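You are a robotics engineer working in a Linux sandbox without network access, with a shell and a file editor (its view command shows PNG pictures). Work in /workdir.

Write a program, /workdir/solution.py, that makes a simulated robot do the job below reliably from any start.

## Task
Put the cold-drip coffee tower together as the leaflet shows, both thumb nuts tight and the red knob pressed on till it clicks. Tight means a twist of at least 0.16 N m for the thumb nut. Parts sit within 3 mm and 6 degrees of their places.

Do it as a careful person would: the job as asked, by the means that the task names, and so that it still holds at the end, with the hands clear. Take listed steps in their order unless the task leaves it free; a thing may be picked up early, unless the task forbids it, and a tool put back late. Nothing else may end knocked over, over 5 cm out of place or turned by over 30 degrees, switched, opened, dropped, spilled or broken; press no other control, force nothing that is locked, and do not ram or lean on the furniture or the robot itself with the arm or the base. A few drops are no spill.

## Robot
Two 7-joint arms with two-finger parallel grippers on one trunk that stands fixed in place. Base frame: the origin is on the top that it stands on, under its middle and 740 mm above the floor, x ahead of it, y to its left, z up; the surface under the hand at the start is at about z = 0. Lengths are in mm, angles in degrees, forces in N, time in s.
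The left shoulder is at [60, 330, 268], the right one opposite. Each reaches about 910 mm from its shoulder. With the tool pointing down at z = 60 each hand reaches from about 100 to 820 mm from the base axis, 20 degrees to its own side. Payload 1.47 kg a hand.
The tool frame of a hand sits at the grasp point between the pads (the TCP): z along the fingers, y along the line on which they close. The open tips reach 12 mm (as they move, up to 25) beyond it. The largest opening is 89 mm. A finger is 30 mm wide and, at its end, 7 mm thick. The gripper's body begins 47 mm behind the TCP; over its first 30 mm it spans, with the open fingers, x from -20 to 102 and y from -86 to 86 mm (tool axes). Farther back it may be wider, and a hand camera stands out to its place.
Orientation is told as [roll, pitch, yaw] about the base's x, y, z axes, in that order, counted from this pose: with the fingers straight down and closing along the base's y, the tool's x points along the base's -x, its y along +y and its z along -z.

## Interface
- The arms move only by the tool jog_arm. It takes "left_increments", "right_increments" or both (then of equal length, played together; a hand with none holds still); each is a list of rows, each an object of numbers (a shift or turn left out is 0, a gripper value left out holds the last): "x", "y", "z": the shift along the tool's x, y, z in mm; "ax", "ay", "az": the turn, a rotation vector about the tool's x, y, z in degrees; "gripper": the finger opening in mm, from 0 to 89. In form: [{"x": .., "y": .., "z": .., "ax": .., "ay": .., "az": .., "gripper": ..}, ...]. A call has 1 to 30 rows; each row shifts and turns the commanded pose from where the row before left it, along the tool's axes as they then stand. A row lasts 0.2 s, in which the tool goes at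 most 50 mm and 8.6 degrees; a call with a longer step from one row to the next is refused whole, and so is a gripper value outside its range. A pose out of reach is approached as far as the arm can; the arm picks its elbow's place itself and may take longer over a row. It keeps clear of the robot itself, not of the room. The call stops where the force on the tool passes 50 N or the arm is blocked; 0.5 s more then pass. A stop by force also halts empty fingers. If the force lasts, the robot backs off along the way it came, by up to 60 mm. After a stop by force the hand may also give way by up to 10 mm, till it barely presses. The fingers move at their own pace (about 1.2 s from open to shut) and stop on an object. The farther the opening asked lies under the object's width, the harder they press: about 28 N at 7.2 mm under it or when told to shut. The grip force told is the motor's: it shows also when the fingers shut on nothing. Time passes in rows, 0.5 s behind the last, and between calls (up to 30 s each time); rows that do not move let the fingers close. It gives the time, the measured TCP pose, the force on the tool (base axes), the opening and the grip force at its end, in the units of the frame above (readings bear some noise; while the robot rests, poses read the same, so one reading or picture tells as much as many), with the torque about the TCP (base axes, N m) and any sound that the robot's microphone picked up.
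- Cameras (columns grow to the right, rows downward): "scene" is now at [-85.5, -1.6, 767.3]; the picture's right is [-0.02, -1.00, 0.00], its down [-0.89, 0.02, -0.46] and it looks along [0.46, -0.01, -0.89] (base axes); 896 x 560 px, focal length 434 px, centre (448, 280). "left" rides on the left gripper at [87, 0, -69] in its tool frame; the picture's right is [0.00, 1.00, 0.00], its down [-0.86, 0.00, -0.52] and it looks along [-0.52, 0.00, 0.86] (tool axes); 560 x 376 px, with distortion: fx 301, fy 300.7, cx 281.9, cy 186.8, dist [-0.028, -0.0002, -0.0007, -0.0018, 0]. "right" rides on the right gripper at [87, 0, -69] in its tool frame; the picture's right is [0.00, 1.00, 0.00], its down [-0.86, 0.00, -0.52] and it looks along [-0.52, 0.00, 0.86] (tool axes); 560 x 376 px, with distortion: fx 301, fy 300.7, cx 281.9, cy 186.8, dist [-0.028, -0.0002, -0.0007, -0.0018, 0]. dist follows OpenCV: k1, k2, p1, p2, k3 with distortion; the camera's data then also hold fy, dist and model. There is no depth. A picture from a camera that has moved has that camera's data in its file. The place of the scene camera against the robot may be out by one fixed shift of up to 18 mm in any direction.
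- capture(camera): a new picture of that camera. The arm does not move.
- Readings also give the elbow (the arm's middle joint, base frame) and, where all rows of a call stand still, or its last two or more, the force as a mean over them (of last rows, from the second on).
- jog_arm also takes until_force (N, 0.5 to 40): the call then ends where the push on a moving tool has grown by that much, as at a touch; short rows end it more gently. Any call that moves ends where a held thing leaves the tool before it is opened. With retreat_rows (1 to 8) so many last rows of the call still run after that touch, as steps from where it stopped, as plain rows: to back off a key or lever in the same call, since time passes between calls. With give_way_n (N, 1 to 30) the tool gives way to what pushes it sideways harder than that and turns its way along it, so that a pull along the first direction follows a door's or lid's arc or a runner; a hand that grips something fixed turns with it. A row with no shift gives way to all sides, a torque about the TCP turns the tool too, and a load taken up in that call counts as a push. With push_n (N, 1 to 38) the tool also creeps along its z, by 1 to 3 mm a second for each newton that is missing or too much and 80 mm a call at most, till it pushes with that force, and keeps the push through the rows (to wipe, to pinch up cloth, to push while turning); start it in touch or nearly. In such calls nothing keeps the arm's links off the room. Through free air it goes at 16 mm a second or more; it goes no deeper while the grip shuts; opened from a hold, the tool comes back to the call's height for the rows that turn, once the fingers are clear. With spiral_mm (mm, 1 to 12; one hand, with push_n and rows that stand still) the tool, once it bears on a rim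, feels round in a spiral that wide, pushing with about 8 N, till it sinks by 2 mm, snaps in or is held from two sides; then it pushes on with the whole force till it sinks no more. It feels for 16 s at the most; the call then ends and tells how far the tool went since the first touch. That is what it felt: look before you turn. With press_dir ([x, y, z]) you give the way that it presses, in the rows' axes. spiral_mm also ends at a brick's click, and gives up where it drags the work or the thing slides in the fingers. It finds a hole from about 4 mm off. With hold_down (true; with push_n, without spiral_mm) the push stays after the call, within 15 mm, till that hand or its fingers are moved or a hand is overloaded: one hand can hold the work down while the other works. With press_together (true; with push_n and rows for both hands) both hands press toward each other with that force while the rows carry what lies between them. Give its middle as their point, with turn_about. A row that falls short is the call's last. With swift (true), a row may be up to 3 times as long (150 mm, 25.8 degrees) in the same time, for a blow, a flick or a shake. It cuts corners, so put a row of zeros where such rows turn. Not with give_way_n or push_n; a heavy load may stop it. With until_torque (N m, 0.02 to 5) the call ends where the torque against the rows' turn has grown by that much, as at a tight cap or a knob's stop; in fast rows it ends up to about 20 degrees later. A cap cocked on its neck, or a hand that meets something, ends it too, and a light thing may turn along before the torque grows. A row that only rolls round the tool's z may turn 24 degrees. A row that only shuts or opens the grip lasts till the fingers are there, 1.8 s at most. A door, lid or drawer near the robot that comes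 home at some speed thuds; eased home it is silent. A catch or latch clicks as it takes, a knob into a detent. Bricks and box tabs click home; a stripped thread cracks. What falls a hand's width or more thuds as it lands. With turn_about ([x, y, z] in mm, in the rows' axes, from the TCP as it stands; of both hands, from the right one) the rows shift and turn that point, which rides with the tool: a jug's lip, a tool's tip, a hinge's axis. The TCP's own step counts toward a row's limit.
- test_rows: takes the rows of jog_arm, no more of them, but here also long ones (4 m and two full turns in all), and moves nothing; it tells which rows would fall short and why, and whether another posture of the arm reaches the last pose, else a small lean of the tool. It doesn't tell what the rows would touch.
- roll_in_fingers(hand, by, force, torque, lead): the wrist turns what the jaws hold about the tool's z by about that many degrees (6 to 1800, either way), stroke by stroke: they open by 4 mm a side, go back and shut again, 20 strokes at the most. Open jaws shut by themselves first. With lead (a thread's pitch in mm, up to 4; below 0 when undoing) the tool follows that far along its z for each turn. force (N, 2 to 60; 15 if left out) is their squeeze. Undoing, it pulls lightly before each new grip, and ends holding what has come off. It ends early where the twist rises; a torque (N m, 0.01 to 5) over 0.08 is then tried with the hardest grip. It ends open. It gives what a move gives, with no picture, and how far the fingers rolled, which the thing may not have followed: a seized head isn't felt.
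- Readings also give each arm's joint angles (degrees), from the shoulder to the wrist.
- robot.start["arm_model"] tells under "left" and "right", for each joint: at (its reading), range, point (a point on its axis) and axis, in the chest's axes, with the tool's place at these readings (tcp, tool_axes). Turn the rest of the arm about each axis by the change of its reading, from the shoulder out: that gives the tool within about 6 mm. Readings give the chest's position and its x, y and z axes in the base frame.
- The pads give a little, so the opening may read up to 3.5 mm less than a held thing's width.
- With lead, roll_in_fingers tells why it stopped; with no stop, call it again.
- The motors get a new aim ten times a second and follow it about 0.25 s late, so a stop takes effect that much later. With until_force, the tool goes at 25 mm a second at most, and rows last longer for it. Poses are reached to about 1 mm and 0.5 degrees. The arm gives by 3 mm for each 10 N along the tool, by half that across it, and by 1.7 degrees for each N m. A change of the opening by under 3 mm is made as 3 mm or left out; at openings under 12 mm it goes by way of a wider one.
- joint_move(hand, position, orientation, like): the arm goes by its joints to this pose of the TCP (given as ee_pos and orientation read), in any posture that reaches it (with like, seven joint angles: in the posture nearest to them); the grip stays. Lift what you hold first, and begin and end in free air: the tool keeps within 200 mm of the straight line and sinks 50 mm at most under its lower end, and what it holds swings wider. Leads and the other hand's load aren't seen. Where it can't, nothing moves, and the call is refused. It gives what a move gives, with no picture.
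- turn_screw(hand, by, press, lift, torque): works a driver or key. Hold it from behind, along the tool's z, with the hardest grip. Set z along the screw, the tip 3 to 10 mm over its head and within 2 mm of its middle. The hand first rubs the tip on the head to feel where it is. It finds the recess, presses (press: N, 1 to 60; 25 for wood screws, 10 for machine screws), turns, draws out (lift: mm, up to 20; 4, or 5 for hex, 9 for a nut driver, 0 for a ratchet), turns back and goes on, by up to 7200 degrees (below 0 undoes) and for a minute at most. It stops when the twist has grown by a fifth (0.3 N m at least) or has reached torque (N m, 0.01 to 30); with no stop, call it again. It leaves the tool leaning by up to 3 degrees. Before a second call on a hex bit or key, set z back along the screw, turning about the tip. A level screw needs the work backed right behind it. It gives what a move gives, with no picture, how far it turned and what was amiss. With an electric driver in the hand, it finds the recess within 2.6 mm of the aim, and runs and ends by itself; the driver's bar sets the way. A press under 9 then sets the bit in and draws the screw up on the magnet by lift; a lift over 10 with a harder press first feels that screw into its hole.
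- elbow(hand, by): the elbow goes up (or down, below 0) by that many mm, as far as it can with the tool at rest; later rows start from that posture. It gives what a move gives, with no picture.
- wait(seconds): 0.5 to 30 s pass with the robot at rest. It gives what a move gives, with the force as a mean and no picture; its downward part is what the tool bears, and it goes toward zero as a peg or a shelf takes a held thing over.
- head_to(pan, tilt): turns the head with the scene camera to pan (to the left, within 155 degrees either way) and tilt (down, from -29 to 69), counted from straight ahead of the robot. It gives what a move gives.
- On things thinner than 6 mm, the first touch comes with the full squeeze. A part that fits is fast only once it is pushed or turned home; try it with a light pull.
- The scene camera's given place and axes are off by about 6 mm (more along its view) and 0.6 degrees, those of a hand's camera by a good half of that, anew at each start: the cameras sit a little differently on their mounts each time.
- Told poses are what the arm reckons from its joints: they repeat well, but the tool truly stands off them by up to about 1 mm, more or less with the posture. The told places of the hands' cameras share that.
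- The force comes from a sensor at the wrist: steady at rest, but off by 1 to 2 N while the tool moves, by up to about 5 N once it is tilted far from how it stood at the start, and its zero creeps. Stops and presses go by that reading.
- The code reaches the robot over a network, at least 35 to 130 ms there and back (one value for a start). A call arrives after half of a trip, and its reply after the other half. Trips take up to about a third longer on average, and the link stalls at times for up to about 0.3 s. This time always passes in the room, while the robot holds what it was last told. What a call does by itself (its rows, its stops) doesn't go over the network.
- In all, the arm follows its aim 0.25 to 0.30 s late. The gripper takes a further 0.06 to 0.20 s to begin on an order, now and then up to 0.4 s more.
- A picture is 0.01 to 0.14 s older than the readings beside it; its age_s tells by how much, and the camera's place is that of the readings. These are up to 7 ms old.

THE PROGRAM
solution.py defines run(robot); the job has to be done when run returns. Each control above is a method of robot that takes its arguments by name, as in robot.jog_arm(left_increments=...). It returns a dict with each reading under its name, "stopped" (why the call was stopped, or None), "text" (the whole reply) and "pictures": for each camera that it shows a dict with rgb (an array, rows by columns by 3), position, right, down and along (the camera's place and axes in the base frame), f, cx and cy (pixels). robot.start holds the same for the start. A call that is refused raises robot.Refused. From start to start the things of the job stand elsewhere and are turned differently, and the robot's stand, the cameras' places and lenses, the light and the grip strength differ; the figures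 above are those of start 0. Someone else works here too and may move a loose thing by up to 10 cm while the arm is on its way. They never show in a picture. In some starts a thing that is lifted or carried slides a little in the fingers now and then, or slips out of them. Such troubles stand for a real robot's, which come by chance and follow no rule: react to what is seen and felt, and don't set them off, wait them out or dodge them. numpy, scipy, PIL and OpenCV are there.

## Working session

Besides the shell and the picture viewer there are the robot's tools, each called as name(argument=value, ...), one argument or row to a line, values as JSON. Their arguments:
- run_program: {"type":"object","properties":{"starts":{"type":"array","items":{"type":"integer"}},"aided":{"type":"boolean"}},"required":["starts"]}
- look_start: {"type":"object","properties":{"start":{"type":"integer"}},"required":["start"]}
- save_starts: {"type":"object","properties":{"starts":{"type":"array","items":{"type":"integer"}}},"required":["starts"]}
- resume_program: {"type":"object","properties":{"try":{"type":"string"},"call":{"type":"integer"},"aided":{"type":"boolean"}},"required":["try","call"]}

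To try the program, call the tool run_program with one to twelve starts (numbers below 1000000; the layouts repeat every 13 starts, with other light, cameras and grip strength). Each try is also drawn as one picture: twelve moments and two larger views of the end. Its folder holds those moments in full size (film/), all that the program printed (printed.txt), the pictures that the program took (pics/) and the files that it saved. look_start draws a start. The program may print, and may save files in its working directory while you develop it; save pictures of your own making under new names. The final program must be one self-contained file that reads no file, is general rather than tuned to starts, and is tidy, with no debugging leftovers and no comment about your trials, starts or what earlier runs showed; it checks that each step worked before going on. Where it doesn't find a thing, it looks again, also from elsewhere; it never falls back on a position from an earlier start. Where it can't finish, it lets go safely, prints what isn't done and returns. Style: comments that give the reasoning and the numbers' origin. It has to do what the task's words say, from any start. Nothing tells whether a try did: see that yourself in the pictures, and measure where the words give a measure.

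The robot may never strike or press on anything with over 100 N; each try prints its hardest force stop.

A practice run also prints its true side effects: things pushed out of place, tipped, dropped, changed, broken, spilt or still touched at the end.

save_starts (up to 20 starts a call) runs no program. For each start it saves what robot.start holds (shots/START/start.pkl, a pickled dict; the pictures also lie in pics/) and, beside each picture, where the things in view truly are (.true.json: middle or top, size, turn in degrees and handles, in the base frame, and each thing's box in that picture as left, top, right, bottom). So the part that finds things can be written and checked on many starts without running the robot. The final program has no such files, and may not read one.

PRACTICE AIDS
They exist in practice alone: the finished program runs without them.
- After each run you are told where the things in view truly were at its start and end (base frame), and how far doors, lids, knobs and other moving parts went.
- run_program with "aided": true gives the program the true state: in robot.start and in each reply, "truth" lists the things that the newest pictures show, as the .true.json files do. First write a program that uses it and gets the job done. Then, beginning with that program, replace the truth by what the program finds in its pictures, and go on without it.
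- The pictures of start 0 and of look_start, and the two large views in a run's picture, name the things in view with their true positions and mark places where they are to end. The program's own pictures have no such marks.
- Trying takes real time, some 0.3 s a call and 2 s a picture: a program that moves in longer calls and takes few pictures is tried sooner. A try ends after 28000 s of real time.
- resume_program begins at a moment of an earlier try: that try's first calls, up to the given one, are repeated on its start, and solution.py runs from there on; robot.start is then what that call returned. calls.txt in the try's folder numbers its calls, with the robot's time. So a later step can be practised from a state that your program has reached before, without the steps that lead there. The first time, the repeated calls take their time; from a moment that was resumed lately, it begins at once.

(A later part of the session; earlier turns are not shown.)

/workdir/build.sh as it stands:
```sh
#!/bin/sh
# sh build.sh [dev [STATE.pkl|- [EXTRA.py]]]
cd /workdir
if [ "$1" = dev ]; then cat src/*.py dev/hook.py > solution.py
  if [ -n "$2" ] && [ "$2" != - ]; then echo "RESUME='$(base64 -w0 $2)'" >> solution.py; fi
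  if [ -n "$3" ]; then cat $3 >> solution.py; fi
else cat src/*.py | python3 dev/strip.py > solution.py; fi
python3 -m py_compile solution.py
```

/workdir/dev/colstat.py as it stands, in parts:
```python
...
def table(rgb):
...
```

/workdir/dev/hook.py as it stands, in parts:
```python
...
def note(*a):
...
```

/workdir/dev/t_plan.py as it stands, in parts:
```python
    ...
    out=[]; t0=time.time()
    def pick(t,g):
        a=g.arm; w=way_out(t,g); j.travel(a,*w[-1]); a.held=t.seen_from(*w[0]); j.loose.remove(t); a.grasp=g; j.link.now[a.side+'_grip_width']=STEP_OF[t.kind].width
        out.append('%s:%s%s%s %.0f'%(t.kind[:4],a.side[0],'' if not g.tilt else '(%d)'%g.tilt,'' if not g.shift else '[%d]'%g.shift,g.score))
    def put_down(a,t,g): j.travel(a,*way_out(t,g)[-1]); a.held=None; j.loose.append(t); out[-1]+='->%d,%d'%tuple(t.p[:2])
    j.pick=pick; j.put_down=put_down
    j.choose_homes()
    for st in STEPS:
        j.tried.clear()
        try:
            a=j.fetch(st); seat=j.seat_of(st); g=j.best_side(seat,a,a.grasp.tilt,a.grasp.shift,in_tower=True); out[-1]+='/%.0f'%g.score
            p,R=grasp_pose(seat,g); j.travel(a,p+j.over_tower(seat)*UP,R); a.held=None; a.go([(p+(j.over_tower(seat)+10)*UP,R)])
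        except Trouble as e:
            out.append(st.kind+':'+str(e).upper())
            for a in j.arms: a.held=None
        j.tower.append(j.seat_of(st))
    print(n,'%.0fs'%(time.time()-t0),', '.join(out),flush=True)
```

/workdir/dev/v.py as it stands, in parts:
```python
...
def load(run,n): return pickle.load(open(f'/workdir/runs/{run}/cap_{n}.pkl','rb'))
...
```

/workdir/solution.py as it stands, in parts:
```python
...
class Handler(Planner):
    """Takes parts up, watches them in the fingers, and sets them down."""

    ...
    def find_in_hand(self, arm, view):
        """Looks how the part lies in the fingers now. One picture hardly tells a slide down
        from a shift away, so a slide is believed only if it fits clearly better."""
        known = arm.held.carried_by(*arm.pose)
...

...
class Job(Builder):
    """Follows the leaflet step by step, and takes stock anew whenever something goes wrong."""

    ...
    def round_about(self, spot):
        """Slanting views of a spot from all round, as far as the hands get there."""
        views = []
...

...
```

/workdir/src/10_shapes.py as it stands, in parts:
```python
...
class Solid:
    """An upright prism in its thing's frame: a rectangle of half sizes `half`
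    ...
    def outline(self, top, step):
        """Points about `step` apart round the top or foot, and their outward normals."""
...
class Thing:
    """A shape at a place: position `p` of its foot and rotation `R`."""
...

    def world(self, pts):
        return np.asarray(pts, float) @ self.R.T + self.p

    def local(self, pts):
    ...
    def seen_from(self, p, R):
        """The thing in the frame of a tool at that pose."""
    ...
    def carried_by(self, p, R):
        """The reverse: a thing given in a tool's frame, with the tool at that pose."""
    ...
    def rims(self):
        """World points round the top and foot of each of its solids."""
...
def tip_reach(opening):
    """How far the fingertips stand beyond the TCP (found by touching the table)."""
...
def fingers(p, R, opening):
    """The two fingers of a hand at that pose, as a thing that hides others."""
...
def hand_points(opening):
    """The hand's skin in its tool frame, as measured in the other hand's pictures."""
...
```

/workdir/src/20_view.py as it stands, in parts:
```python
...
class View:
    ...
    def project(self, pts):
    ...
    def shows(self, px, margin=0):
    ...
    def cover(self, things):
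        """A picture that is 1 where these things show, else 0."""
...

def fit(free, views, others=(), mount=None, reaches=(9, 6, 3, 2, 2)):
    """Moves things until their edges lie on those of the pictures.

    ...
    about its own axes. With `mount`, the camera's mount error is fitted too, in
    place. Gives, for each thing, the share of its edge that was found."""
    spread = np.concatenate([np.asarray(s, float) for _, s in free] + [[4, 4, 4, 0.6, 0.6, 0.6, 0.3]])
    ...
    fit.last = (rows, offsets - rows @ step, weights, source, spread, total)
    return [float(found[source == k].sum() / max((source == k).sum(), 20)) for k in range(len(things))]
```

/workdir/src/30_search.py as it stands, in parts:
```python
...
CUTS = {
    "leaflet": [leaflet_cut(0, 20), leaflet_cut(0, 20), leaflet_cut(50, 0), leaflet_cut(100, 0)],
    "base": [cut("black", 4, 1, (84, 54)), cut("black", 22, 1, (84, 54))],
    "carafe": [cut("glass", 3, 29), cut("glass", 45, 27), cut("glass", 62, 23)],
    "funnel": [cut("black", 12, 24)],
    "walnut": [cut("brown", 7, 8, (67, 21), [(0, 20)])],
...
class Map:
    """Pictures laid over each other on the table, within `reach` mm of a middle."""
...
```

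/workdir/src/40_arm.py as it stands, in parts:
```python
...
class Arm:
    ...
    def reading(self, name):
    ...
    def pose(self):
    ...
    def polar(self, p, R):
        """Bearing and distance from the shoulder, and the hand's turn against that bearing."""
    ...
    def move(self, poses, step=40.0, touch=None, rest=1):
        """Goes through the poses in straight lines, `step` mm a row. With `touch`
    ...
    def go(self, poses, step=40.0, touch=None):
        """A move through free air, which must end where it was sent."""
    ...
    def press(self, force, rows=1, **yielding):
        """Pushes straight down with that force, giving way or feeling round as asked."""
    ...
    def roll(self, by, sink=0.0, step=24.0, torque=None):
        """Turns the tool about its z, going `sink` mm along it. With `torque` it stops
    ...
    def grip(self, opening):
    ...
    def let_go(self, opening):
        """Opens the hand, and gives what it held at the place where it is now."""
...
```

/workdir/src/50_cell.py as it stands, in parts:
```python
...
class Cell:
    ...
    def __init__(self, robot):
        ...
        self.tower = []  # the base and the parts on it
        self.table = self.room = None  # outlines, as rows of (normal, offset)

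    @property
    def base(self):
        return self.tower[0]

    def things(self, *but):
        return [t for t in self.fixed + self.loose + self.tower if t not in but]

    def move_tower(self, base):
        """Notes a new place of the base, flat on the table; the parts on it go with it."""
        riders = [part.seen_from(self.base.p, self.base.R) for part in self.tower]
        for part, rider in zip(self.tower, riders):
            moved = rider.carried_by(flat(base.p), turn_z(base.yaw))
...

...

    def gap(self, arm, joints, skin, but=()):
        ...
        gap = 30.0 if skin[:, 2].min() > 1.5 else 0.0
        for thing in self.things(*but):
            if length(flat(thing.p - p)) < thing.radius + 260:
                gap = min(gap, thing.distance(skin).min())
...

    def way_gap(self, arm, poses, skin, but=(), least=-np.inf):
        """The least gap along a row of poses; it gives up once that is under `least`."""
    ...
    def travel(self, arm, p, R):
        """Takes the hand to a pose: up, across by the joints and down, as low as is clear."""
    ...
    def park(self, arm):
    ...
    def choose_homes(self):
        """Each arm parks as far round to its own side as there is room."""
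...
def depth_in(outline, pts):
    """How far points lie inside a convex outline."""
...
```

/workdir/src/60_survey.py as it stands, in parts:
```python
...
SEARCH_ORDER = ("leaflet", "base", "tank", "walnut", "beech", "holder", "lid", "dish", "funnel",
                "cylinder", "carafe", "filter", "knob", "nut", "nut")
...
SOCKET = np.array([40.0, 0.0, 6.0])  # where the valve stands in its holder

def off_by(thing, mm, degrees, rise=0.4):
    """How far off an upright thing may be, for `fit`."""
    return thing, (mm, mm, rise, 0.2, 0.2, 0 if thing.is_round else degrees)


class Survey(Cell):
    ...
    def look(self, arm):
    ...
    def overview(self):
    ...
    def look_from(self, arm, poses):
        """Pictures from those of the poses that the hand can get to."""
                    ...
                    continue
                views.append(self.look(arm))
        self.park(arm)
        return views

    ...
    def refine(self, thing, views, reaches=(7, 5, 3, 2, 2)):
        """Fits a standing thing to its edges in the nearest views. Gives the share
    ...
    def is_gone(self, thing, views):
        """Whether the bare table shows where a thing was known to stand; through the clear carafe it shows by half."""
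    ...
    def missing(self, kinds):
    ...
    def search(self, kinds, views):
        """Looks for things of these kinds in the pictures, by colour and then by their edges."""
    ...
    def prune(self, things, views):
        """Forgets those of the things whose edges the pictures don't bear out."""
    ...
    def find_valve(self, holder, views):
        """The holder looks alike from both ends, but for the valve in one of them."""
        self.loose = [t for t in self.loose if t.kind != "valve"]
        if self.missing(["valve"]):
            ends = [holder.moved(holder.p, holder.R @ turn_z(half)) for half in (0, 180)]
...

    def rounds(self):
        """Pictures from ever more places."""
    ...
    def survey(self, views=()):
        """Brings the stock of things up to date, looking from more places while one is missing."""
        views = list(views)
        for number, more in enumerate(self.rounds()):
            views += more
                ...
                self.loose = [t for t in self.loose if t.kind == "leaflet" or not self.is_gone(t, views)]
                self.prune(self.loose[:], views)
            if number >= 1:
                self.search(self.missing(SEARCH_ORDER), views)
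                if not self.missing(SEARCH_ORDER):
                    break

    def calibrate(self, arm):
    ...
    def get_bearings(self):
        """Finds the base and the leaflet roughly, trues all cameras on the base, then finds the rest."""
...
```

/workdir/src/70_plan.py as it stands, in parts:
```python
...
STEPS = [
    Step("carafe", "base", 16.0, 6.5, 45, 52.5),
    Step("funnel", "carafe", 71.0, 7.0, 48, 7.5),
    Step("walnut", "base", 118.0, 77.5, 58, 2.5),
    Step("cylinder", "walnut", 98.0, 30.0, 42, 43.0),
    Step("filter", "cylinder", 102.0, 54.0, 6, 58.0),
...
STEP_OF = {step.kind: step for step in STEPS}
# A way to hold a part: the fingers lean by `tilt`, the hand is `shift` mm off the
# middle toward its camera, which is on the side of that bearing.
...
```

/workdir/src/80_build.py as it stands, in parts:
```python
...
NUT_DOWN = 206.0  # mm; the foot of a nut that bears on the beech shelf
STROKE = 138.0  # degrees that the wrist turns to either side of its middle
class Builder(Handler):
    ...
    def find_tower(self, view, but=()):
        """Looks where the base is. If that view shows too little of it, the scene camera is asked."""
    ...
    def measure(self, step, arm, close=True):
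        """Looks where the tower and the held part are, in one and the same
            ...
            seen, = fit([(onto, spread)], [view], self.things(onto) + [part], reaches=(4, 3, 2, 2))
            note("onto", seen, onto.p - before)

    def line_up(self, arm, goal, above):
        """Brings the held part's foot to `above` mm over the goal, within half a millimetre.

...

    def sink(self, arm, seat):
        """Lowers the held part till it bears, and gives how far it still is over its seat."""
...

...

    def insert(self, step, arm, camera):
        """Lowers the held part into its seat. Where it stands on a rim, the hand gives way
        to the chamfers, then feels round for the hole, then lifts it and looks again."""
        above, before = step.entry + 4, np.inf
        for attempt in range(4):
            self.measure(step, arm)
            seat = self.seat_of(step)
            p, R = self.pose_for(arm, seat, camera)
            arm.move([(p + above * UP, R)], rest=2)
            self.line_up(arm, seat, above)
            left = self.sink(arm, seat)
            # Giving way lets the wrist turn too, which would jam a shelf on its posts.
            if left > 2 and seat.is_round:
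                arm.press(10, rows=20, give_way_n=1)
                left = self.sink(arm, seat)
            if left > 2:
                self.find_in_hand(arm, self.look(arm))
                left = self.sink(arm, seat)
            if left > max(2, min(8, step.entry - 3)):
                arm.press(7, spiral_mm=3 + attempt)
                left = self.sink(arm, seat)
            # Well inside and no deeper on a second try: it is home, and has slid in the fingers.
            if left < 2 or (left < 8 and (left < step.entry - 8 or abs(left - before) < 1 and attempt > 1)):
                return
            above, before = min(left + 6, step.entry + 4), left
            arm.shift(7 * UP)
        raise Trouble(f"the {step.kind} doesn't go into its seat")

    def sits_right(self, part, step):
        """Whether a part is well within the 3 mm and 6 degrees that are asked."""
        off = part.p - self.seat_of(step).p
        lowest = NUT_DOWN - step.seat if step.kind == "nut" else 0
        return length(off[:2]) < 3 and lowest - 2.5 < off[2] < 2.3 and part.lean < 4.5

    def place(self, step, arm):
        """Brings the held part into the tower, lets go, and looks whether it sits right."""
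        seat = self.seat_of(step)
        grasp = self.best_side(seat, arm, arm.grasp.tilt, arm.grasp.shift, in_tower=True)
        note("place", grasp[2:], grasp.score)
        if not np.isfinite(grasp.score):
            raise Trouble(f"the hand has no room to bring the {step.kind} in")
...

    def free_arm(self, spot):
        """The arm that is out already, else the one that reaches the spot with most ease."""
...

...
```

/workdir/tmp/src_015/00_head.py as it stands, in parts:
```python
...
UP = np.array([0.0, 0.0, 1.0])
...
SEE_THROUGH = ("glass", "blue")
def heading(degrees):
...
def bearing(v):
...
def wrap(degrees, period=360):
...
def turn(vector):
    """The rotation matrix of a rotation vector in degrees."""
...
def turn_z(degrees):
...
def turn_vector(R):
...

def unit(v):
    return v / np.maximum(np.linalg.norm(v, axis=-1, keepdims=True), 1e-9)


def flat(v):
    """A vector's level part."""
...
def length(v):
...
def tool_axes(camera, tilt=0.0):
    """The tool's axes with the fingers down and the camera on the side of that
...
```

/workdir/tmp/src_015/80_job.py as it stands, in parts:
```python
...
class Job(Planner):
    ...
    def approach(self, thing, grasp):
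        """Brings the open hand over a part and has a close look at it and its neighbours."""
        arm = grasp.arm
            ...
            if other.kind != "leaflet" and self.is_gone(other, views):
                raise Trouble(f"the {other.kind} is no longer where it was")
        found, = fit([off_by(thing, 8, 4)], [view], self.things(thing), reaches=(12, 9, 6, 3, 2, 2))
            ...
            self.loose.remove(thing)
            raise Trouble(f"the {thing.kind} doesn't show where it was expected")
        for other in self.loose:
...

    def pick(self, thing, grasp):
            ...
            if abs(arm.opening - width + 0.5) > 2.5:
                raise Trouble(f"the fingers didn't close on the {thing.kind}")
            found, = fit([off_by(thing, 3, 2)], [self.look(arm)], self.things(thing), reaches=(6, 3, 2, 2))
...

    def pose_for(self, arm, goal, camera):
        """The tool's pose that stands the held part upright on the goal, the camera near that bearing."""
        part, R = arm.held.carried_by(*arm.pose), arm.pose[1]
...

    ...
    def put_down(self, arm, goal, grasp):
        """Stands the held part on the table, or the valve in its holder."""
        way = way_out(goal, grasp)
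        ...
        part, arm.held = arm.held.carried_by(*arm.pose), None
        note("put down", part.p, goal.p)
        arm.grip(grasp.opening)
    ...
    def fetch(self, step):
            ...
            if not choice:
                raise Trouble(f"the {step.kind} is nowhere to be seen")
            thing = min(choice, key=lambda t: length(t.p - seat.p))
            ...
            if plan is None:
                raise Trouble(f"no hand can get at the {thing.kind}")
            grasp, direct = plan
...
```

View /workdir/tmp/a.png

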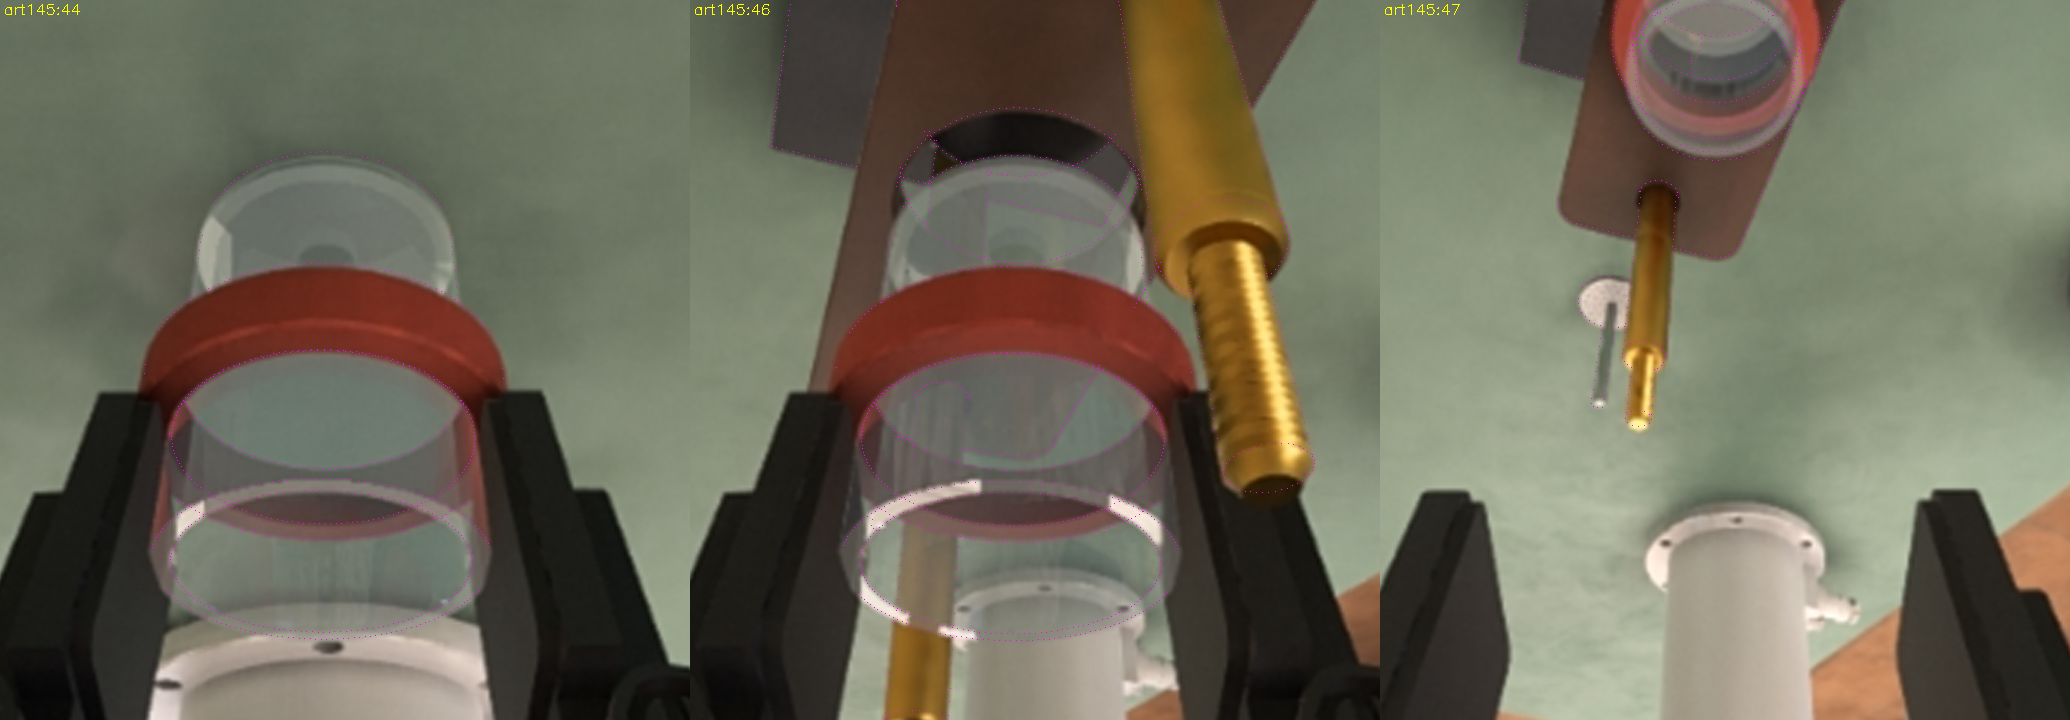

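```bash
cd /workdir && python3 - <<'EOF'
exec(open('/workdir/dev/v.py').read())
for run,k,r in (('017_start145','tank lid',range(101,113)),('017_start146','carafe',range(22,36))):
    print(run,[(i,t['centre'][:2]) for i in r for t in pickle.load(open(f'/workdir/runs/{run}/look_{i:03d}.pkl','rb'))['truth'] if k in t['name']])
EOF
for r in runs/017*; do echo == $r; awk '/ plan /{k=$4} / down /{printf "%s:%s ",k,$5} / check /{printf "| "}' $r/log.txt; echo; awk '/ plan /{k=$4} / check /{printf "%s:%s ",substr(k,1,4),$4}' $r/log.txt; echo; done; python3 dev/ends.py 017; python3 dev/wire.py 017_start143 't: 12[3-5][0-9]\.' | cut -c1-260
```

```text
017_start145 [(101, [126.0, -209.0]), (102, [126.0, -209.0]), (103, [126.0, -209.0]), (104, [181.0, -160.0]), (105, [181.0, -160.0]), (106, [181.0, -160.0]), (107, [181.0, -160.0]), (108, [181.0, -160.0]), (109, [181.0, -160.0]), (110, [181.0, -160.0]), (111, [181.0, -160.0]), (112, [181.0, -160.0])]
017_start146 [(22, [317.0, 186.0]), (23, [317.0, 186.0]), (24, [317.0, 186.0]), (25, [254.0, 221.0]), (26, [254.0, 221.0]), (27, [254.0, 221.0]), (28, [254.0, 221.0]), (29, [254.0, 221.0]), (30, [254.0, 221.0]), (31, [254.0, 221.0]), (32, [254.0, 221.0]), (33, [254.0, 221.0]), (34, [254.0, 221.0]), (35, [254.0, 221.0])]
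== runs/017_start143
carafe:4.03 carafe:0.12 | funnel:-0.61 | walnut:1.06 | cylinder:26.90 cylinder:-0.50 | filter:[370.62 filter:-0.26 | dish:-0.20 | beech:0.94 | nut:4.20 nut:-0.67 | nut:nut nut:3.73 nut:0.03 | tank:17.98 tank:0.29 | valve:-0.20 | lid:0.07 | knob:-0.52 | 
cara:0.61 funn:0.74 waln:0.74 cyli:0.68 filt:0.90 dish:0.80 beec:0.96 nut:0.71 nut:0.39 tank:0.67 valv:0.65 lid:0.98 knob:0.73 
== runs/017_start145
carafe:3.34 carafe:0.04 | funnel:-0.84 | walnut:0.88 | cylinder:27.49 cylinder:-0.55 | filter:-0.52 | dish:-0.17 | tank:[400.59 beech:0.83 | nut:0.38 | nut:0.51 | tank:0.33 | valve:-0.33 | lid:-0.12 | knob:-0.53 | 
cara:0.61 funn:0.88 waln:0.84 cyli:0.65 filt:0.82 dish:0.94 beec:0.96 nut:0.79 nut:0.80 tank:0.72 valv:0.69 lid:0.98 knob:0.81 
== runs/017_start146
carafe:-0.15 | funnel:-0.30 | walnut:1.19 | cylinder:27.50 cylinder:-0.30 | filter:[310.07 filter:-0.20 | dish:-0.07 | beech:1.20 | nut:0.30 | nut:0.47 | tank:17.69 tank:0.35 | valve:-0.22 | lid:0.35 | knob:-0.16 | 
cara:0.62 funn:0.77 waln:0.82 cyli:0.70 filt:0.89 dish:0.79 beec:0.92 nut:0.63 nut:0.68 tank:0.56 valv:0.57 lid:0.98 knob:0.76 
== runs/017_start148
carafe:5.18 carafe:0.30 | funnel:[190.73 funnel:-0.45 | walnut:76.60 walnut:0.72 | cylinder:-0.61 | filter:-0.36 | dish:0.00 | beech:0.83 | nut:0.34 | nut:4.40 nut:-1.33 | tank:0.39 | valve:-0.06 | lid:0.01 | knob:-0.32 | 
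cara:0.40 funn:0.83 waln:0.91 cyli:0.69 filt:0.87 dish:0.94 beec:0.97 nut:0.78 nut:0.68 tank:0.62 valv:0.75 lid:0.93 knob:0.79 
017_start143 carafe(1.0,-1.0,16.0) funnel(2.0,0.0,71.0) walnut(1.0,0.0,118.0) cylinder(1.0,0.0,98.0) filter(2.0,0.0,102.0) dish(1.0,0.0,150.0) beech(1.0,0.0,196.0) tank(1.0,0.0,186.0) valve(2.0,-1.0,178.0) lid(2.0,0.0,258.0) nut0(58.0,-1.0,206.0) knob(2.0,0.0,277.0)
017_start145 carafe(0.0,0.0,16.0) funnel(1.0,-0.2,71.0) walnut(0.0,0.0,118.0) cylinder(0.0,0.0,98.0) filter(-0.8,1.2,102.0) dish(-0.8,1.2,150.0) beech(1.2,0.8,196.0) tank(1.2,0.8,186.0) valve(1.2,0.8,178.0) lid(1.2,0.8,258.0) nut-3(58.5,0.9,206.0) nut0(-57.3,-0.1,206.0) knob(1.2,0.8,277.0)
017_start146 carafe(0.0,0.0,16.0) funnel(1.4,-0.2,71.0) walnut(-1.4,0.2,118.0) cylinder(0.0,0.0,98.0) dish(0.0,0.0,150.0) beech(0.0,0.0,196.0) tank(-1.4,0.2,186.0) valve(-0.8,-0.6,178.0) lid(-0.8,-0.6,258.0) nut0(-58.8,0.3,206.0) nut2(57.4,-0.1,206.0) knob(-0.8,-0.6,277.0)
017_start148 carafe(-0.0,-1.0,16.0) funnel(-1.0,-1.0,71.0) walnut(0.0,0.0,118.0) cylinder(0.0,1.0,98.0) dish(1.1,2.0,150.0) beech(-1.0,-1.0,196.0) tank(-1.0,0.0,186.0) valve(-1.0,0.0,178.0) lid(-1.0,0.0,258.0) nut3(58.0,-1.0,206.0) nut6(-58.0,0.0,206.0) knob(-1.0,0.0,277.0) filter(1.0,1.0,102.0)
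wait {'seconds': 0.5} -> t: 1230.5 | ee_pos: [350.1, 19.8, 342.2] | orientation: [0.0, 0.0, 135.1] | force: [0.3, 0.3, 0.5] | wrist_torque: [-0.04, 0.04, 0.0] | grip_width: 32.1 | gripper_force: 0.2 | ee_pos: [208.2, -506.2, 539.9] | orientation: [0.0, 0.1, 13
jog_arm {'left_increments': 1} -> t: 1232.9 | ee_pos: [350.1, 19.8, 342.2] | orientation: [0.0, 0.0, 135.1] | force: [0.2, 0.3, 0.4] | wrist_torque: [-0.06, 0.02, 0.0] | grip_width: 0.0 | gripper_force: 22.2
joint_move {'hand': 'left', } -> t: 1234.0 | ee_pos: [350.2, 19.7, 337.4] | orientation: [0.0, 0.0, 140.0] | force: [0.6, 0.0, 0.6] | wrist_torque: [-0.01, 0.08, 0.0] | grip_width: 0.0 | gripper_force: 22.5
jog_arm {'left_increments': 5} -> t: 1235.7 | ee_pos: [350.1, 19.8, 321.7] | orientation: [0.0, 0.0, 140.0] | force: [0.2, -0.1, 0.8] | wrist_torque: [0.02, 0.02, 0.0] | grip_width: 0.0 | gripper_force: 22.5
jog_arm {'until_force': 12, 'left_increments': 22} -> t: 1238.9 | ee_pos: [350.6, 19.2, 317.3] | orientation: [0.0, 0.5, 140.0] | force: [0.2, -0.1, 1.8] | wrist_torque: [0.04, 0.05, 0.0] | grip_width: 0.0 | gripper_force: 22.0 | stopped in row 13 (left hand):
jog_arm {'left_increments': 2} -> t: 1240.0 | ee_pos: [349.7, 19.1, 321.5] | orientation: [0.0, -0.2, 140.0] | force: [0.7, 0.1, 0.7] | wrist_torque: [-0.01, 0.1, 0.0] | grip_width: 0.0 | gripper_force: 22.7
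jog_arm {'until_force': 20, 'left_increments': 22} -> t: 1244.1 | ee_pos: [350.9, 18.7, 317.4] | orientation: [0.1, 0.4, 140.0] | force: [0.5, 0.3, 1.8] | wrist_torque: [0.0, 0.06, 0.0] | grip_width: 0.0 | gripper_force: 22.1 | stopped in row 18 (left hand): t
jog_arm {'left_increments': 2} -> t: 1245.2 | ee_pos: [349.9, 19.5, 321.3] | orientation: [0.0, 0.1, 139.9] | force: [0.1, -0.1, 0.6] | wrist_torque: [0.01, 0.01, -0.01] | grip_width: 0.0 | gripper_force: 22.7
jog_arm {'until_force': 30, 'left_increments': 22} -> t: 1250.4 | ee_pos: [351.2, 17.9, 317.6] | orientation: [0.1, 1.0, 139.9] | force: [0.1, 0.1, 2.3] | wrist_torque: [0.04, 0.05, 0.0] | grip_width: 0.0 | gripper_force: 22.3 | stopped in row 22 (left hand): 
jog_arm {'left_increments': 2} -> t: 1251.5 | ee_pos: [351.1, 18.1, 320.3] | orientation: [0.1, 0.9, 140.0] | force: [0.4, 0.0, 0.6] | wrist_torque: [0.0, 0.05, 0.0] | grip_width: 0.0 | gripper_force: 22.4
jog_arm {'until_force': 40, 'left_increments': 22} -> t: 1256.5 | ee_pos: [352.3, 16.7, 316.4] | orientation: [0.1, 1.6, 139.9] | force: [-5.8, 5.6, 29.3] | wrist_torque: [0.32, 0.32, 0.0] | grip_width: 0.0 | gripper_force: 22.4 | heard: snap
jog_arm {'left_increments': 6} -> t: 1258.4 | ee_pos: [350.4, 18.6, 357.9] | orientation: [0.1, 1.0, 140.0] | force: [0.6, -0.1, 0.5] | wrist_torque: [0.02, 0.08, 0.0] | grip_width: 0.0 | gripper_force: 22.5
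```

```bash
cd /workdir && cat > src/35_locate.py <<'EOF'


# ---------------------------------------------------------------- search in any pose

def main_colour(kind):
    return "brass" if kind == "valve" else CUTS[kind][0][0]


def flipped(thing):
    """The thing turned end over end about its middle."""
    return thing.moved(thing.world((0, 0, thing.height)), thing.R @ turn((180, 0, 0)))


class Space:
    """Pictures laid over each other in a box of cells, to find a part that has fallen
    and may lie in any way. Each cell gets a vote on its colour and one on an edge."""

    def __init__(self, kind, views, known, low, high, cell):
        self.kind, self.low, self.cell = kind, np.array(low, float), cell
        grid = np.stack(np.meshgrid(*(np.arange(a, b, cell) for a, b in zip(low, high)), indexing="ij"), -1)
        self.shape, self.grid = np.array(grid.shape[:3]), grid.reshape(-1, 3)
        colour = main_colour(kind)
        filled, alike, opaque = np.zeros((3, len(self.grid)), bool)
        for thing in known:
            near = np.flatnonzero(thing.distance(self.grid, exact=cell) < cell / 3)
            for solid in thing.solids:
                inside = near[solid.distance(thing.local(self.grid[near])) < cell / 3]
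                filled[inside], alike[inside] = True, solid.colour == colour
                opaque[inside] = solid.colour not in SEE_THROUGH
        large = [thing for thing in known if thing.height > 250]
        votes = sum(self.votes(view, colour, filled, alike, opaque, large) for view in views)
        self.colour, self.edge = votes[0] / (votes[1] + 0.5), votes[2] / (votes[3] + 0.5)
        self.colour[(self.grid[:, 2] < -1) | (opaque & (self.grid[:, 2] > 0))] = -0.7

        rng, thing = np.random.default_rng(0), Thing(kind, (0, 0, 0))
        body = []
        for solid in thing.solids:
            pts, normals = solid.outline(False, 4)
            if solid.colour == colour:
                body += [pts - 1.2 * normals + rise * UP for rise in np.arange(1, solid.z1 - solid.z0, 3)]
        self.body, self.rims = rng.choice(np.vstack(body), 80), rng.choice(thing.rims(), 80)

    def votes(self, view, colour, filled, alike, opaque, large):
        """One view's votes on colour and edges, each with a 1 where it has a say. It has none on
        cells behind known things, and none on the colour of cells in front of one of that colour."""
        px, depth = view.project(self.grid), (self.grid - view.eye) @ view.axes[:, 2]
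        shown = view.shows(px) & (depth > 20)
        column, row = np.clip(px.round().astype(int), 0, view.size - 1).T
        patch = row // 4 * view.size[0] + column // 4
        # Painted from far to near, so the nearest known cell stays in each patch of 4 pixels.
        order = np.flatnonzero(filled & shown)
        order = order[np.argsort(-depth[order])]
        wall, same = np.full(patch.max() + 1, np.inf), np.zeros(patch.max() + 1, bool)
        same[patch[order]] = alike[order]
        wall[patch[order[opaque[order]]]] = depth[order[opaque[order]]]
        seen = shown & (depth < wall[patch] + self.cell) & (view.cover(large + view.near)[row, column] == 0)
        says = seen & ~same[patch]
        slope = np.dstack([cv2.Scharr(view.even, cv2.CV_32F, *way) / 16 for way in ((1, 0), (0, 1))])
        edges = cv2.GaussianBlur(np.clip(np.linalg.norm(slope, axis=2) / 20 - 0.25, 0, 1), (0, 0), 1.2)
        return np.array([says * (2 * view.odds[colour][row, column] - 1), says, seen * edges[row, column], seen])

    def mean(self, votes, pts, p, R):
        """The mean vote at these points of the part, for each of many poses."""
        cells = np.rint((pts @ R.transpose(0, 2, 1) + p[:, None] - self.low) / self.cell).astype(int)
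        inside = ((cells >= 0) & (cells < self.shape)).all(-1)
        index = np.ravel_multi_index(np.moveaxis(cells, -1, 0), self.shape, mode="clip")
        return np.where(inside, votes[index], -0.7).mean(1)

    def score(self, p, R):
        return self.mean(self.colour, self.body, p, R) + self.mean(self.edge, self.rims, p, R)

    def poses(self, count):
        """The best distinct poses: many random ones are tried, and the best of them improved by small random steps."""
        rng, n = np.random.default_rng(0), 60000
        odds = np.exp(6 * self.colour)
        anchors = self.grid[rng.choice(len(odds), n, p=odds / odds.sum())]
        # Most parts come to rest upright, upside down or on their side.
        leans = np.where(rng.random(n) < 0.3, rng.uniform(0, 180, n), rng.choice((0, 0, 90, 180), n))
        R = Rotation.from_euler("ZYZ", np.c_[rng.uniform(0, 360, n), leans, rng.uniform(0, 360, n)], degrees=True).as_matrix()
        p = anchors - np.einsum("nij,nj->ni", R, rng.choice(self.body, n))
        best = np.argsort(-self.score(p, R))[:250]
        p, R, rows = p[best], R[best], np.arange(250)
        middle = self.body.mean(0)
        for size in np.geomspace(1.5, 0.3, 14):
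            # The first of the 24 steps from each pose is none.
            steps = rng.normal(size=(250, 24, 6)) * size * (np.arange(24) > 0)[:, None]
            turned = Rotation.from_rotvec(8 * steps[..., :3].reshape(-1, 3), degrees=True).as_matrix() @ np.repeat(R, 24, 0)
            moved = np.repeat(p + R @ middle, 24, 0) + self.cell * steps[..., 3:].reshape(-1, 3) - turned @ middle
            best = 24 * rows + self.score(moved, turned).reshape(250, 24).argmax(1)
            p, R = moved[best], turned[best]
        things = []
        for k in np.argsort(-self.score(p, R)):
            thing = Thing(self.kind, p[k], R=R[k])
            if all(length(t.middle - thing.middle) > 3 * self.cell or abs(t.R[:, 2] @ R[k][:, 2]) < 0.9 for t in things):
                things.append(thing)
        return things[:count]


def locate(kind, views, known, spot, guesses):
    """The pose of a fallen part near a spot that the views bear out best, and a score for it."""
    space = Space(kind, views, known, flat(spot) - (135, 135, 3), spot + (135, 135, 110), 3.0)
    poses = space.poses(4)
    results = []
    for thing in guesses + poses + [flipped(t) for t in poses if t.is_round]:
        spread = (4, 4, 4, 8, 8, 0 if thing.is_round else 5)
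        found, = fit([(thing, spread)], views, known, reaches=(9, 6, 4, 3, 2, 2), least=100)
        colour = space.mean(space.colour, space.body, thing.p[None], thing.R[None])[0]
        results.append((found + colour / 3, thing))
        note("  pose", found, colour, thing.middle, thing.lean)
    return max(results, key=lambda pair: pair[0])
EOF
python3 - <<'EOF'
def sub(path, old, new, count=1):
    s=open(path).read()
    assert old in s, (path, old)
    open(path,'w').write(s.replace(old,new,count))
V='src/20_view.py'
sub(V,'def fit(free, views, others=(), mount=None, reaches=(9, 6, 3, 2, 2)):','def fit(free, views, others=(), mount=None, reaches=(9, 6, 3, 2, 2), least=20):')
sub(V,'''    place. Gives, for each thing, the share of its edge that was found."""''','''    place. Gives, for each thing, the share of its edge points that were found,
    counted from `least` of them if fewer are in sight."""''')
sub(V,'max((source == k).sum(), 20))','max((source == k).sum(), least))')
sub('src/00_head.py','''def unit(v):''','''def righting(axis):
    """The shortest turn that stands an axis upright."""
    across = np.cross(axis, UP)
    return turn(unit(across) * np.degrees(np.arctan2(length(across), axis[2])))


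def unit(v):''')
sub('src/10_shapes.py','''    def world(self, pts):''','''    @property
    def is_toppled(self):
        """On its side or upside down; a shelf is alike from both sides, and is never taken for that."""
        return self.is_round and self.lean > 45

    @property
    def stands(self):
        """Upright on the table, on a shelf that lies there, or in the holder."""
        return self.lean < 3 and self.p[2] < 12

    def world(self, pts):''')

C='src/50_cell.py'
sub(C,'''        self.table = self.room = None''','''        self.unseen = []  # room to keep out of while a fallen part may stick up there
        self.fallen = {}  # by kind, where parts were last known that may lie in any way now
        self.table = self.room = None''')
sub(C,'''        for thing in self.things(*but):
            if length''','''        for thing in self.things(*but) + self.unseen:
            if length''')

S='src/60_survey.py'
sub(S,'''    """How far off an upright thing may be, for `fit`."""
    return thing, (mm, mm, rise, 0.2, 0.2, 0 if thing.is_round else degrees)
''','''    """How far off a thing may be, for `fit`. One that stands can hardly rise or lean."""
    yaw = 0 if thing.is_round else degrees
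    return thing, (mm, mm, 0.4, 0.2, 0.2, yaw) if thing.stands else (1.5, 1.5, 1.5, 2, 2, yaw)
''')
sub(S,'def off_by(thing, mm, degrees, rise=0.4):','def off_by(thing, mm, degrees):')
sub(S,'''        """Brings the stock of things up to date, looking from more places while one is missing."""
        views = list(views)
''','''        """Brings the stock of standing things up to date, looking from more places
        while one is missing. Gives all the pictures."""
        views = list(views)
''')
sub(S,'''                self.prune(self.loose[:], views)
            if number >= 1:
                self.search(self.missing(SEARCH_ORDER), views)
                if not self.missing(SEARCH_ORDER):
                    break
''','''                self.prune([t for t in self.loose if t.stands], views)
            if number >= 1:
                self.search([kind for kind in self.missing(SEARCH_ORDER) if kind not in self.fallen], views)
                if not set(self.missing(SEARCH_ORDER)) - set(self.fallen):
                    break
        return views
''')
sub(S,'''        self.loose = [t for t in self.loose if t.kind != "valve"]
        if self.missing(["valve"]):''','''        self.loose = [t for t in self.loose if t.kind != "valve" or not t.stands]
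        if self.missing(["valve"]) and "valve" not in self.fallen:''')
sub(S,'''                views.append(self.look(arm))
        self.park(arm)
        return views''','''                views.append(self.look(arm))
        self.park(arm)
        return views''')

P='src/70_plan.py'
s=open(P).read()
a=s.index('# A way to hold a part')
s=s[:a]+'''# Where a toppled part is gripped: the height along its axis, and its width there.
WAISTS = {"carafe": (16, 58), "funnel": (12, 48), "cylinder": (31, 52), "filter": (22, 6), "dish": (10.5, 46),
          "nut": (9, 24), "tank": (42, 56), "valve": (56, 8), "lid": (10.5, 56), "knob": (7, 20)}
# A way to hold a part: the fingers lean by `tilt`, the hand is `shift` mm off the
# middle toward its camera, which is on the side of that bearing.
Grasp = collections.namedtuple("Grasp", "score arm tilt shift width camera opening")
# Low over the table the hand tilts from where its camera meets the top to where its wrist does.
TILTS = (-40, 62)


def grasp_pose(thing, grasp):
    """Where the tool must be to hold a thing. Tilted, a corner of the 31 mm wide fingers hangs lower."""
    R, corner = tool_axes(grasp.camera, grasp.tilt), 15.5 * abs(np.sin(np.radians(grasp.tilt)))
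    if thing.is_toppled:
        tips = thing.world((0, 0, WAISTS[thing.kind][0]))
        tips[2] = max(tips[2] - 8, max(thing.rims()[:, 2].min(), 0) + 2 + corner)
        if thing.lean > 135:
            # Only that low corner gets at a flat part, so it comes onto the axis.
            tips += 15.5 * np.sign(grasp.tilt) * flat(R[:, 0])
    else:
        leaning, height = righting(thing.R[:, 2]).T, max(STEP_OF[thing.kind].tips, 2.5 + corner)
        R, tips = leaning @ R, thing.p + leaning @ (grasp.shift * heading(grasp.camera) + height * UP)
    return tips - tip_reach(grasp.width) * R[:, 2], R


def upright_tilt(held):
    """The tilt of the tool at which a thing, given in the tool's frame, is upright."""
    return float(np.degrees(np.arctan2(held.R[0, 2], -held.R[2, 2])))


def rest_pose(held, spot, grasp):
    """Where the tool must be to lower a held thing on a spot, with the fingers clear of the table."""
    R = tool_axes(grasp.camera, grasp.tilt)
    part = held.carried_by(np.zeros(3), R)
    tips = hand_points(round(grasp.width))
    lowest = min(part.rims()[:, 2].min(), (tips[tips[:, 2] > 0] @ R[2]).min() - 2 + spot[2])
    return spot - flat(part.middle) - lowest * UP, R


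def way_out(kind, p, R):
    """From a grasp straight up, out of any socket, then back along the fingers."""
    lifted = p + (36 if kind == "valve" else 8) * UP
    return [(p, R)] + [(lifted - back * R[:, 2], R) for back in (0, 25, 50, 75)]


class Planner(Survey):
    """Chooses the hand, the side to grip from, and where to set a part down."""

    def __init__(self, robot):
        super().__init__(robot)
        self.tried = collections.Counter()  # grasps begun, by part, arm and tilt

    def seat_of(self, step):
        """The part where it belongs, on the axis of what takes it."""
        onto = next(t for t in self.tower if t.kind == step.onto)
        return Thing(step.kind, flat(onto.world((step.x, 0, onto.height))) + step.seat * UP, R=self.base.R)

    def over_tower(self, part):
        """How far a part must rise to pass above the whole tower."""
        return max(t.p[2] + t.height for t in self.tower) + 18 - part.rims()[:, 2].min()

    def is_on_tower(self, part):
        return part.middle[2] > 22 and self.base.distance(flat(part.middle)[None] + 10 * UP)[0] < 5

    def way_to(self, thing, grasp):
        """The poses from a grasp of a thing into the open; in the tower the only way is up."""
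        p, R = grasp_pose(thing, grasp)
        if not self.is_on_tower(thing) or thing.is_toppled:
            return way_out(thing.kind, p, R)
        return [(p + rise * UP, R) for rise in (0, 8, *np.linspace(16, max(self.over_tower(thing), 40), 8))]

    def best_grasp(self, grasps, way_of, close, but=(), least=1.5):
        """The grasp with the most room along its way. The `close` things are bound to
        be near the fingers; they only must not be touched."""
        ways = [way_of(grasp) for grasp in grasps]
        costs = []
        for grasp, way in zip(grasps, ways):
            _, distance, twist = grasp.arm.polar(*way[0])
            # In mm of room: a wound wrist, a stretched arm and tight fingers cost a little.
            costs.append(abs(twist) / 90 + abs(distance - 420) / 200 + (20 + grasp.width - grasp.opening) / 4)
        best = grasps[0]._replace(score=-np.inf)
        for k in np.argsort(costs):
            # Past 10 mm more room is no gain.
            needed = max(best.score + costs[k], least)
            if needed >= 10:
                break
            arm, skin = grasps[k].arm, hand_points(grasps[k].opening)
            gap = min(self.way_gap(arm, ways[k], skin, [*close, *but], needed), 10)
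            if gap > needed and self.way_gap(arm, ways[k][:3], skin, but) > min(least, 0.5):
                best = grasps[k]._replace(score=gap - costs[k])
        return best

    def best_side(self, thing, arm, tilt, shift, spares=(20, 10, 4), but=(), least=1.5):
        """The best side from which to hold a thing where it is."""
        width = WAISTS[thing.kind][1] if thing.is_toppled else STEP_OF[thing.kind].width
        if not thing.is_round:
            sides = bearing(righting(thing.R[:, 2]) @ thing.R[:, 0]) + np.array([0, 180])
        elif thing.is_toppled and thing.lean < 170:
            sides = bearing(thing.R[:, 2]) + np.array([0, 180])
        else:
            sides = np.arange(0, 360, 5.0 if self.is_on_tower(thing) else 10.0)
        under = [t for t in self.tower[1:] if t.p[2] + t.height < thing.p[2] + STEP_OF[thing.kind].tips + 12]
        grasps = [Grasp(0, arm, tilt, shift, width, camera, width + spare) for camera in sides for spare in spares]
        if thing.is_toppled:
            # Of the two sides, the one from which the hand has less far to tilt to stand it up.
            needs = [abs(upright_tilt(thing.seen_from(*grasp_pose(thing, grasp))) - np.mean(TILTS)) for grasp in grasps]
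            grasps = [grasp for grasp, need in zip(grasps, needs) if need < min(needs) + 20]
        return self.best_grasp(grasps, lambda grasp: self.way_to(thing, grasp), [thing, *under], but, least)

    def side_for_seat(self, seat, grasp):
        return self.best_side(seat, grasp.arm, grasp.tilt, grasp.shift, spares=(12,))

    def plan(self, thing, seat=None, but=(), least=1.5):
        """The best grasp of a thing, and whether it can go from there straight into
        its seat; None if no hand can get at it."""
        options = []
        for tilt in (62, 52, 42, -40, 30, -30, 15, -15, 0) if thing.is_toppled else (0, 15, -15, 30, -30, 42, -42):
            for arm, shift in itertools.product(self.arms, (0,) if thing.is_round else (0, 20, -20, 40, -40)):
                # A grasp that was tried twice in vain gives way to others.
                cost = abs(tilt) / 8 + abs(shift) / 10 + 8 * (self.tried[thing.kind, arm, tilt] // 2)
                pick = self.best_side(thing, arm, tilt, shift, but=but, least=least)
                if not np.isfinite(pick.score):
                    continue
                if thing.is_toppled:
                    # What counts most is how nearly upright it can be set down.
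                    need = upright_tilt(thing.seen_from(*grasp_pose(thing, pick)))
                    options.append((pick.score - cost - abs(need - np.clip(need, *TILTS)) / 2, pick, False))
                    continue
                if seat:
                    place = self.side_for_seat(seat, pick)
                    options.append((min(pick.score, place.score + 4) - cost, pick, True))
                # Setting a part down on the way is worth as much as 6 mm of room; the valve can't stand.
                if thing.kind != "valve":
                    options.append((pick.score - cost - 6, pick, False))
            options = [option for option in options if np.isfinite(option[0])]
            if options and not thing.is_toppled and tilt <= 0 and max(o[0] for o in options) > 4 - abs(tilt) / 4:
                break
        return max(options, key=lambda option: option[0])[1:] if options else None

    def in_the_way(self, thing):
        """A part that stands on a shelf or over its edge."""
        for other in self.loose:
            if other.kind in STEP_OF and other.is_round and other.kind != "valve" and not thing.is_round:
                if thing.distance(flat(other.middle)[None] + thing.middle[2] * UP)[0] < other.radius + 2:
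                    return other
        return None

    def blocker(self, thing):
        """The nearest part without which a hand could get at a thing."""
        others = [t for t in self.loose if t.kind in STEP_OF and t.kind != "valve" and t is not thing]
        for other in sorted(others, key=lambda t: length(t.p - thing.p))[:3]:
            if self.plan(thing, but=[other]) and self.plan(other):
                return other
        return None

    def free_spots(self, kind):
        """Places where a part can stand, the best first; the valve has only its holder."""
        if kind == "valve":
            return [holder.world(SOCKET) for holder in self.loose if holder.kind == "holder"]
        spots = np.array([(x, y, 0.0) for x in range(160, 600, 30) for y in range(-420, 421, 30)])
        spots = spots[depth_in(self.table, spots) > 120]
        room = np.min([t.distance(spots + z * UP, exact=300) for t in self.things() for z in (5, 60, 150)], axis=0)
        room -= Thing(kind, (0, 0, 0)).radius
        # 70 mm round it let the open hand in from any side; the middle suits both arms.
        worth = np.minimum(room, 70) - np.linalg.norm(spots - (330, 0, 0), axis=1) / 12
        return [spots[k] for k in np.argsort(-worth)[:60] if room[k] > 15]

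    def plan_rest(self, arm, seat=None):
        """Where and how to set the held part down, as nearly upright as the hand can
        tilt, and so that it can later go from there into its seat."""
        held, need = arm.held, upright_tilt(arm.held)
        for share, spot in itertools.product((1, 0.8), self.free_spots(held.kind)):
            # Held high on its length, a part leaves the hand room to tilt further.
            room = 12 if length(held.p) > 50 else 0
            tilt = float(np.clip(need, share * (TILTS[0] - room), share * TILTS[1]))
            grasps = [arm.grasp._replace(tilt=tilt, camera=camera, opening=arm.grasp.width + 20) for camera in range(0, 360, 10)]
            down = self.best_grasp(grasps, lambda grasp: way_out(held.kind, *rest_pose(held, spot, grasp)), [])
            if down.score > 2 and (seat is None or held.kind == "valve"
                                   or (self.plan(Thing(held.kind, spot, down.camera), seat) or (None, False))[1]):
                return spot, down
        raise Trouble(f"there is no room to set the {held.kind} down")
'''
open(P,'w').write(s)
EOF
cat > src/75_handle.py <<'EOF'


# ---------------------------------------------------------------- taking up and setting down

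TOUCH = 4.0  # N; the wrist's reading wanders by 1 to 2 N on the move


def between_pads(held):
    """A thing in the tool's frame as the shut fingers leave it: centred, with its y on their closing line."""
    axis = unit(held.R[:, 2] * (1, 0, 1))
    side = np.array([0, 1.0 if held.is_round else np.sign(held.R[1, 1]), 0])
    middle = held.middle * (1, 0, 1)
    return held.moved(middle - axis * held.height / 2, np.c_[np.cross(side, axis), side, axis])


class Handler(Planner):
    """Takes parts up, watches them in the fingers, and sets them down."""

    def approach(self, thing, grasp):
        """Brings the open hand over a part and has a close look at it and its neighbours."""
        arm = grasp.arm
        self.travel(arm, *self.way_to(thing, grasp)[-1])
        arm.grip(grasp.opening)
        view = self.look(arm)
        views = [view, self.overview()]
        for other in self.loose + [self.base]:
            if other.kind != "leaflet" and self.is_gone(other, views):
                raise Trouble(f"the {other.kind} is no longer where it was")
        # A part that doesn't stand has just been seen from all round, which one view can't better.
        if thing.stands:
            found, = fit([off_by(thing, 8, 4)], [view], self.things(thing), reaches=(12, 9, 6, 3, 2, 2))
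            note("hover", found, thing.p, thing.yaw)
            if found < 0.35:
                raise Trouble(f"the {thing.kind} doesn't show where it was expected")
        for other in self.loose:
            if other is not thing and other.kind != "leaflet" and length(other.p - thing.p) < other.radius + 130:
                self.refine(other, [view])

    def lift_out(self, arm, top):
        """Lifts a part that is cocked in the tower; where it catches, levels it a little and goes on."""
        for _ in range(6):
            if not arm.move([(flat(arm.aim[0]) + top * UP, arm.aim[1])], step=3, touch=7):
                return
            part = arm.held.carried_by(*arm.pose)
            swing = turn(turn_vector(righting(part.R[:, 2])) * min(1, 5 / max(part.lean, 1)))
            arm.move([(part.middle + swing @ (arm.aim[0] - part.middle), swing @ arm.aim[1])])
        raise Trouble(f"the {arm.held.kind} is caught in the tower")

    def pick(self, thing, grasp):
        arm = grasp.arm
        self.approach(thing, grasp)
        if not thing.is_round and thing.stands:
            grasp = grasp._replace(camera=grasp.camera + wrap(thing.yaw - grasp.camera, 180))
        way = self.way_to(thing, grasp)
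        arm.go(way[-1:])
        try:
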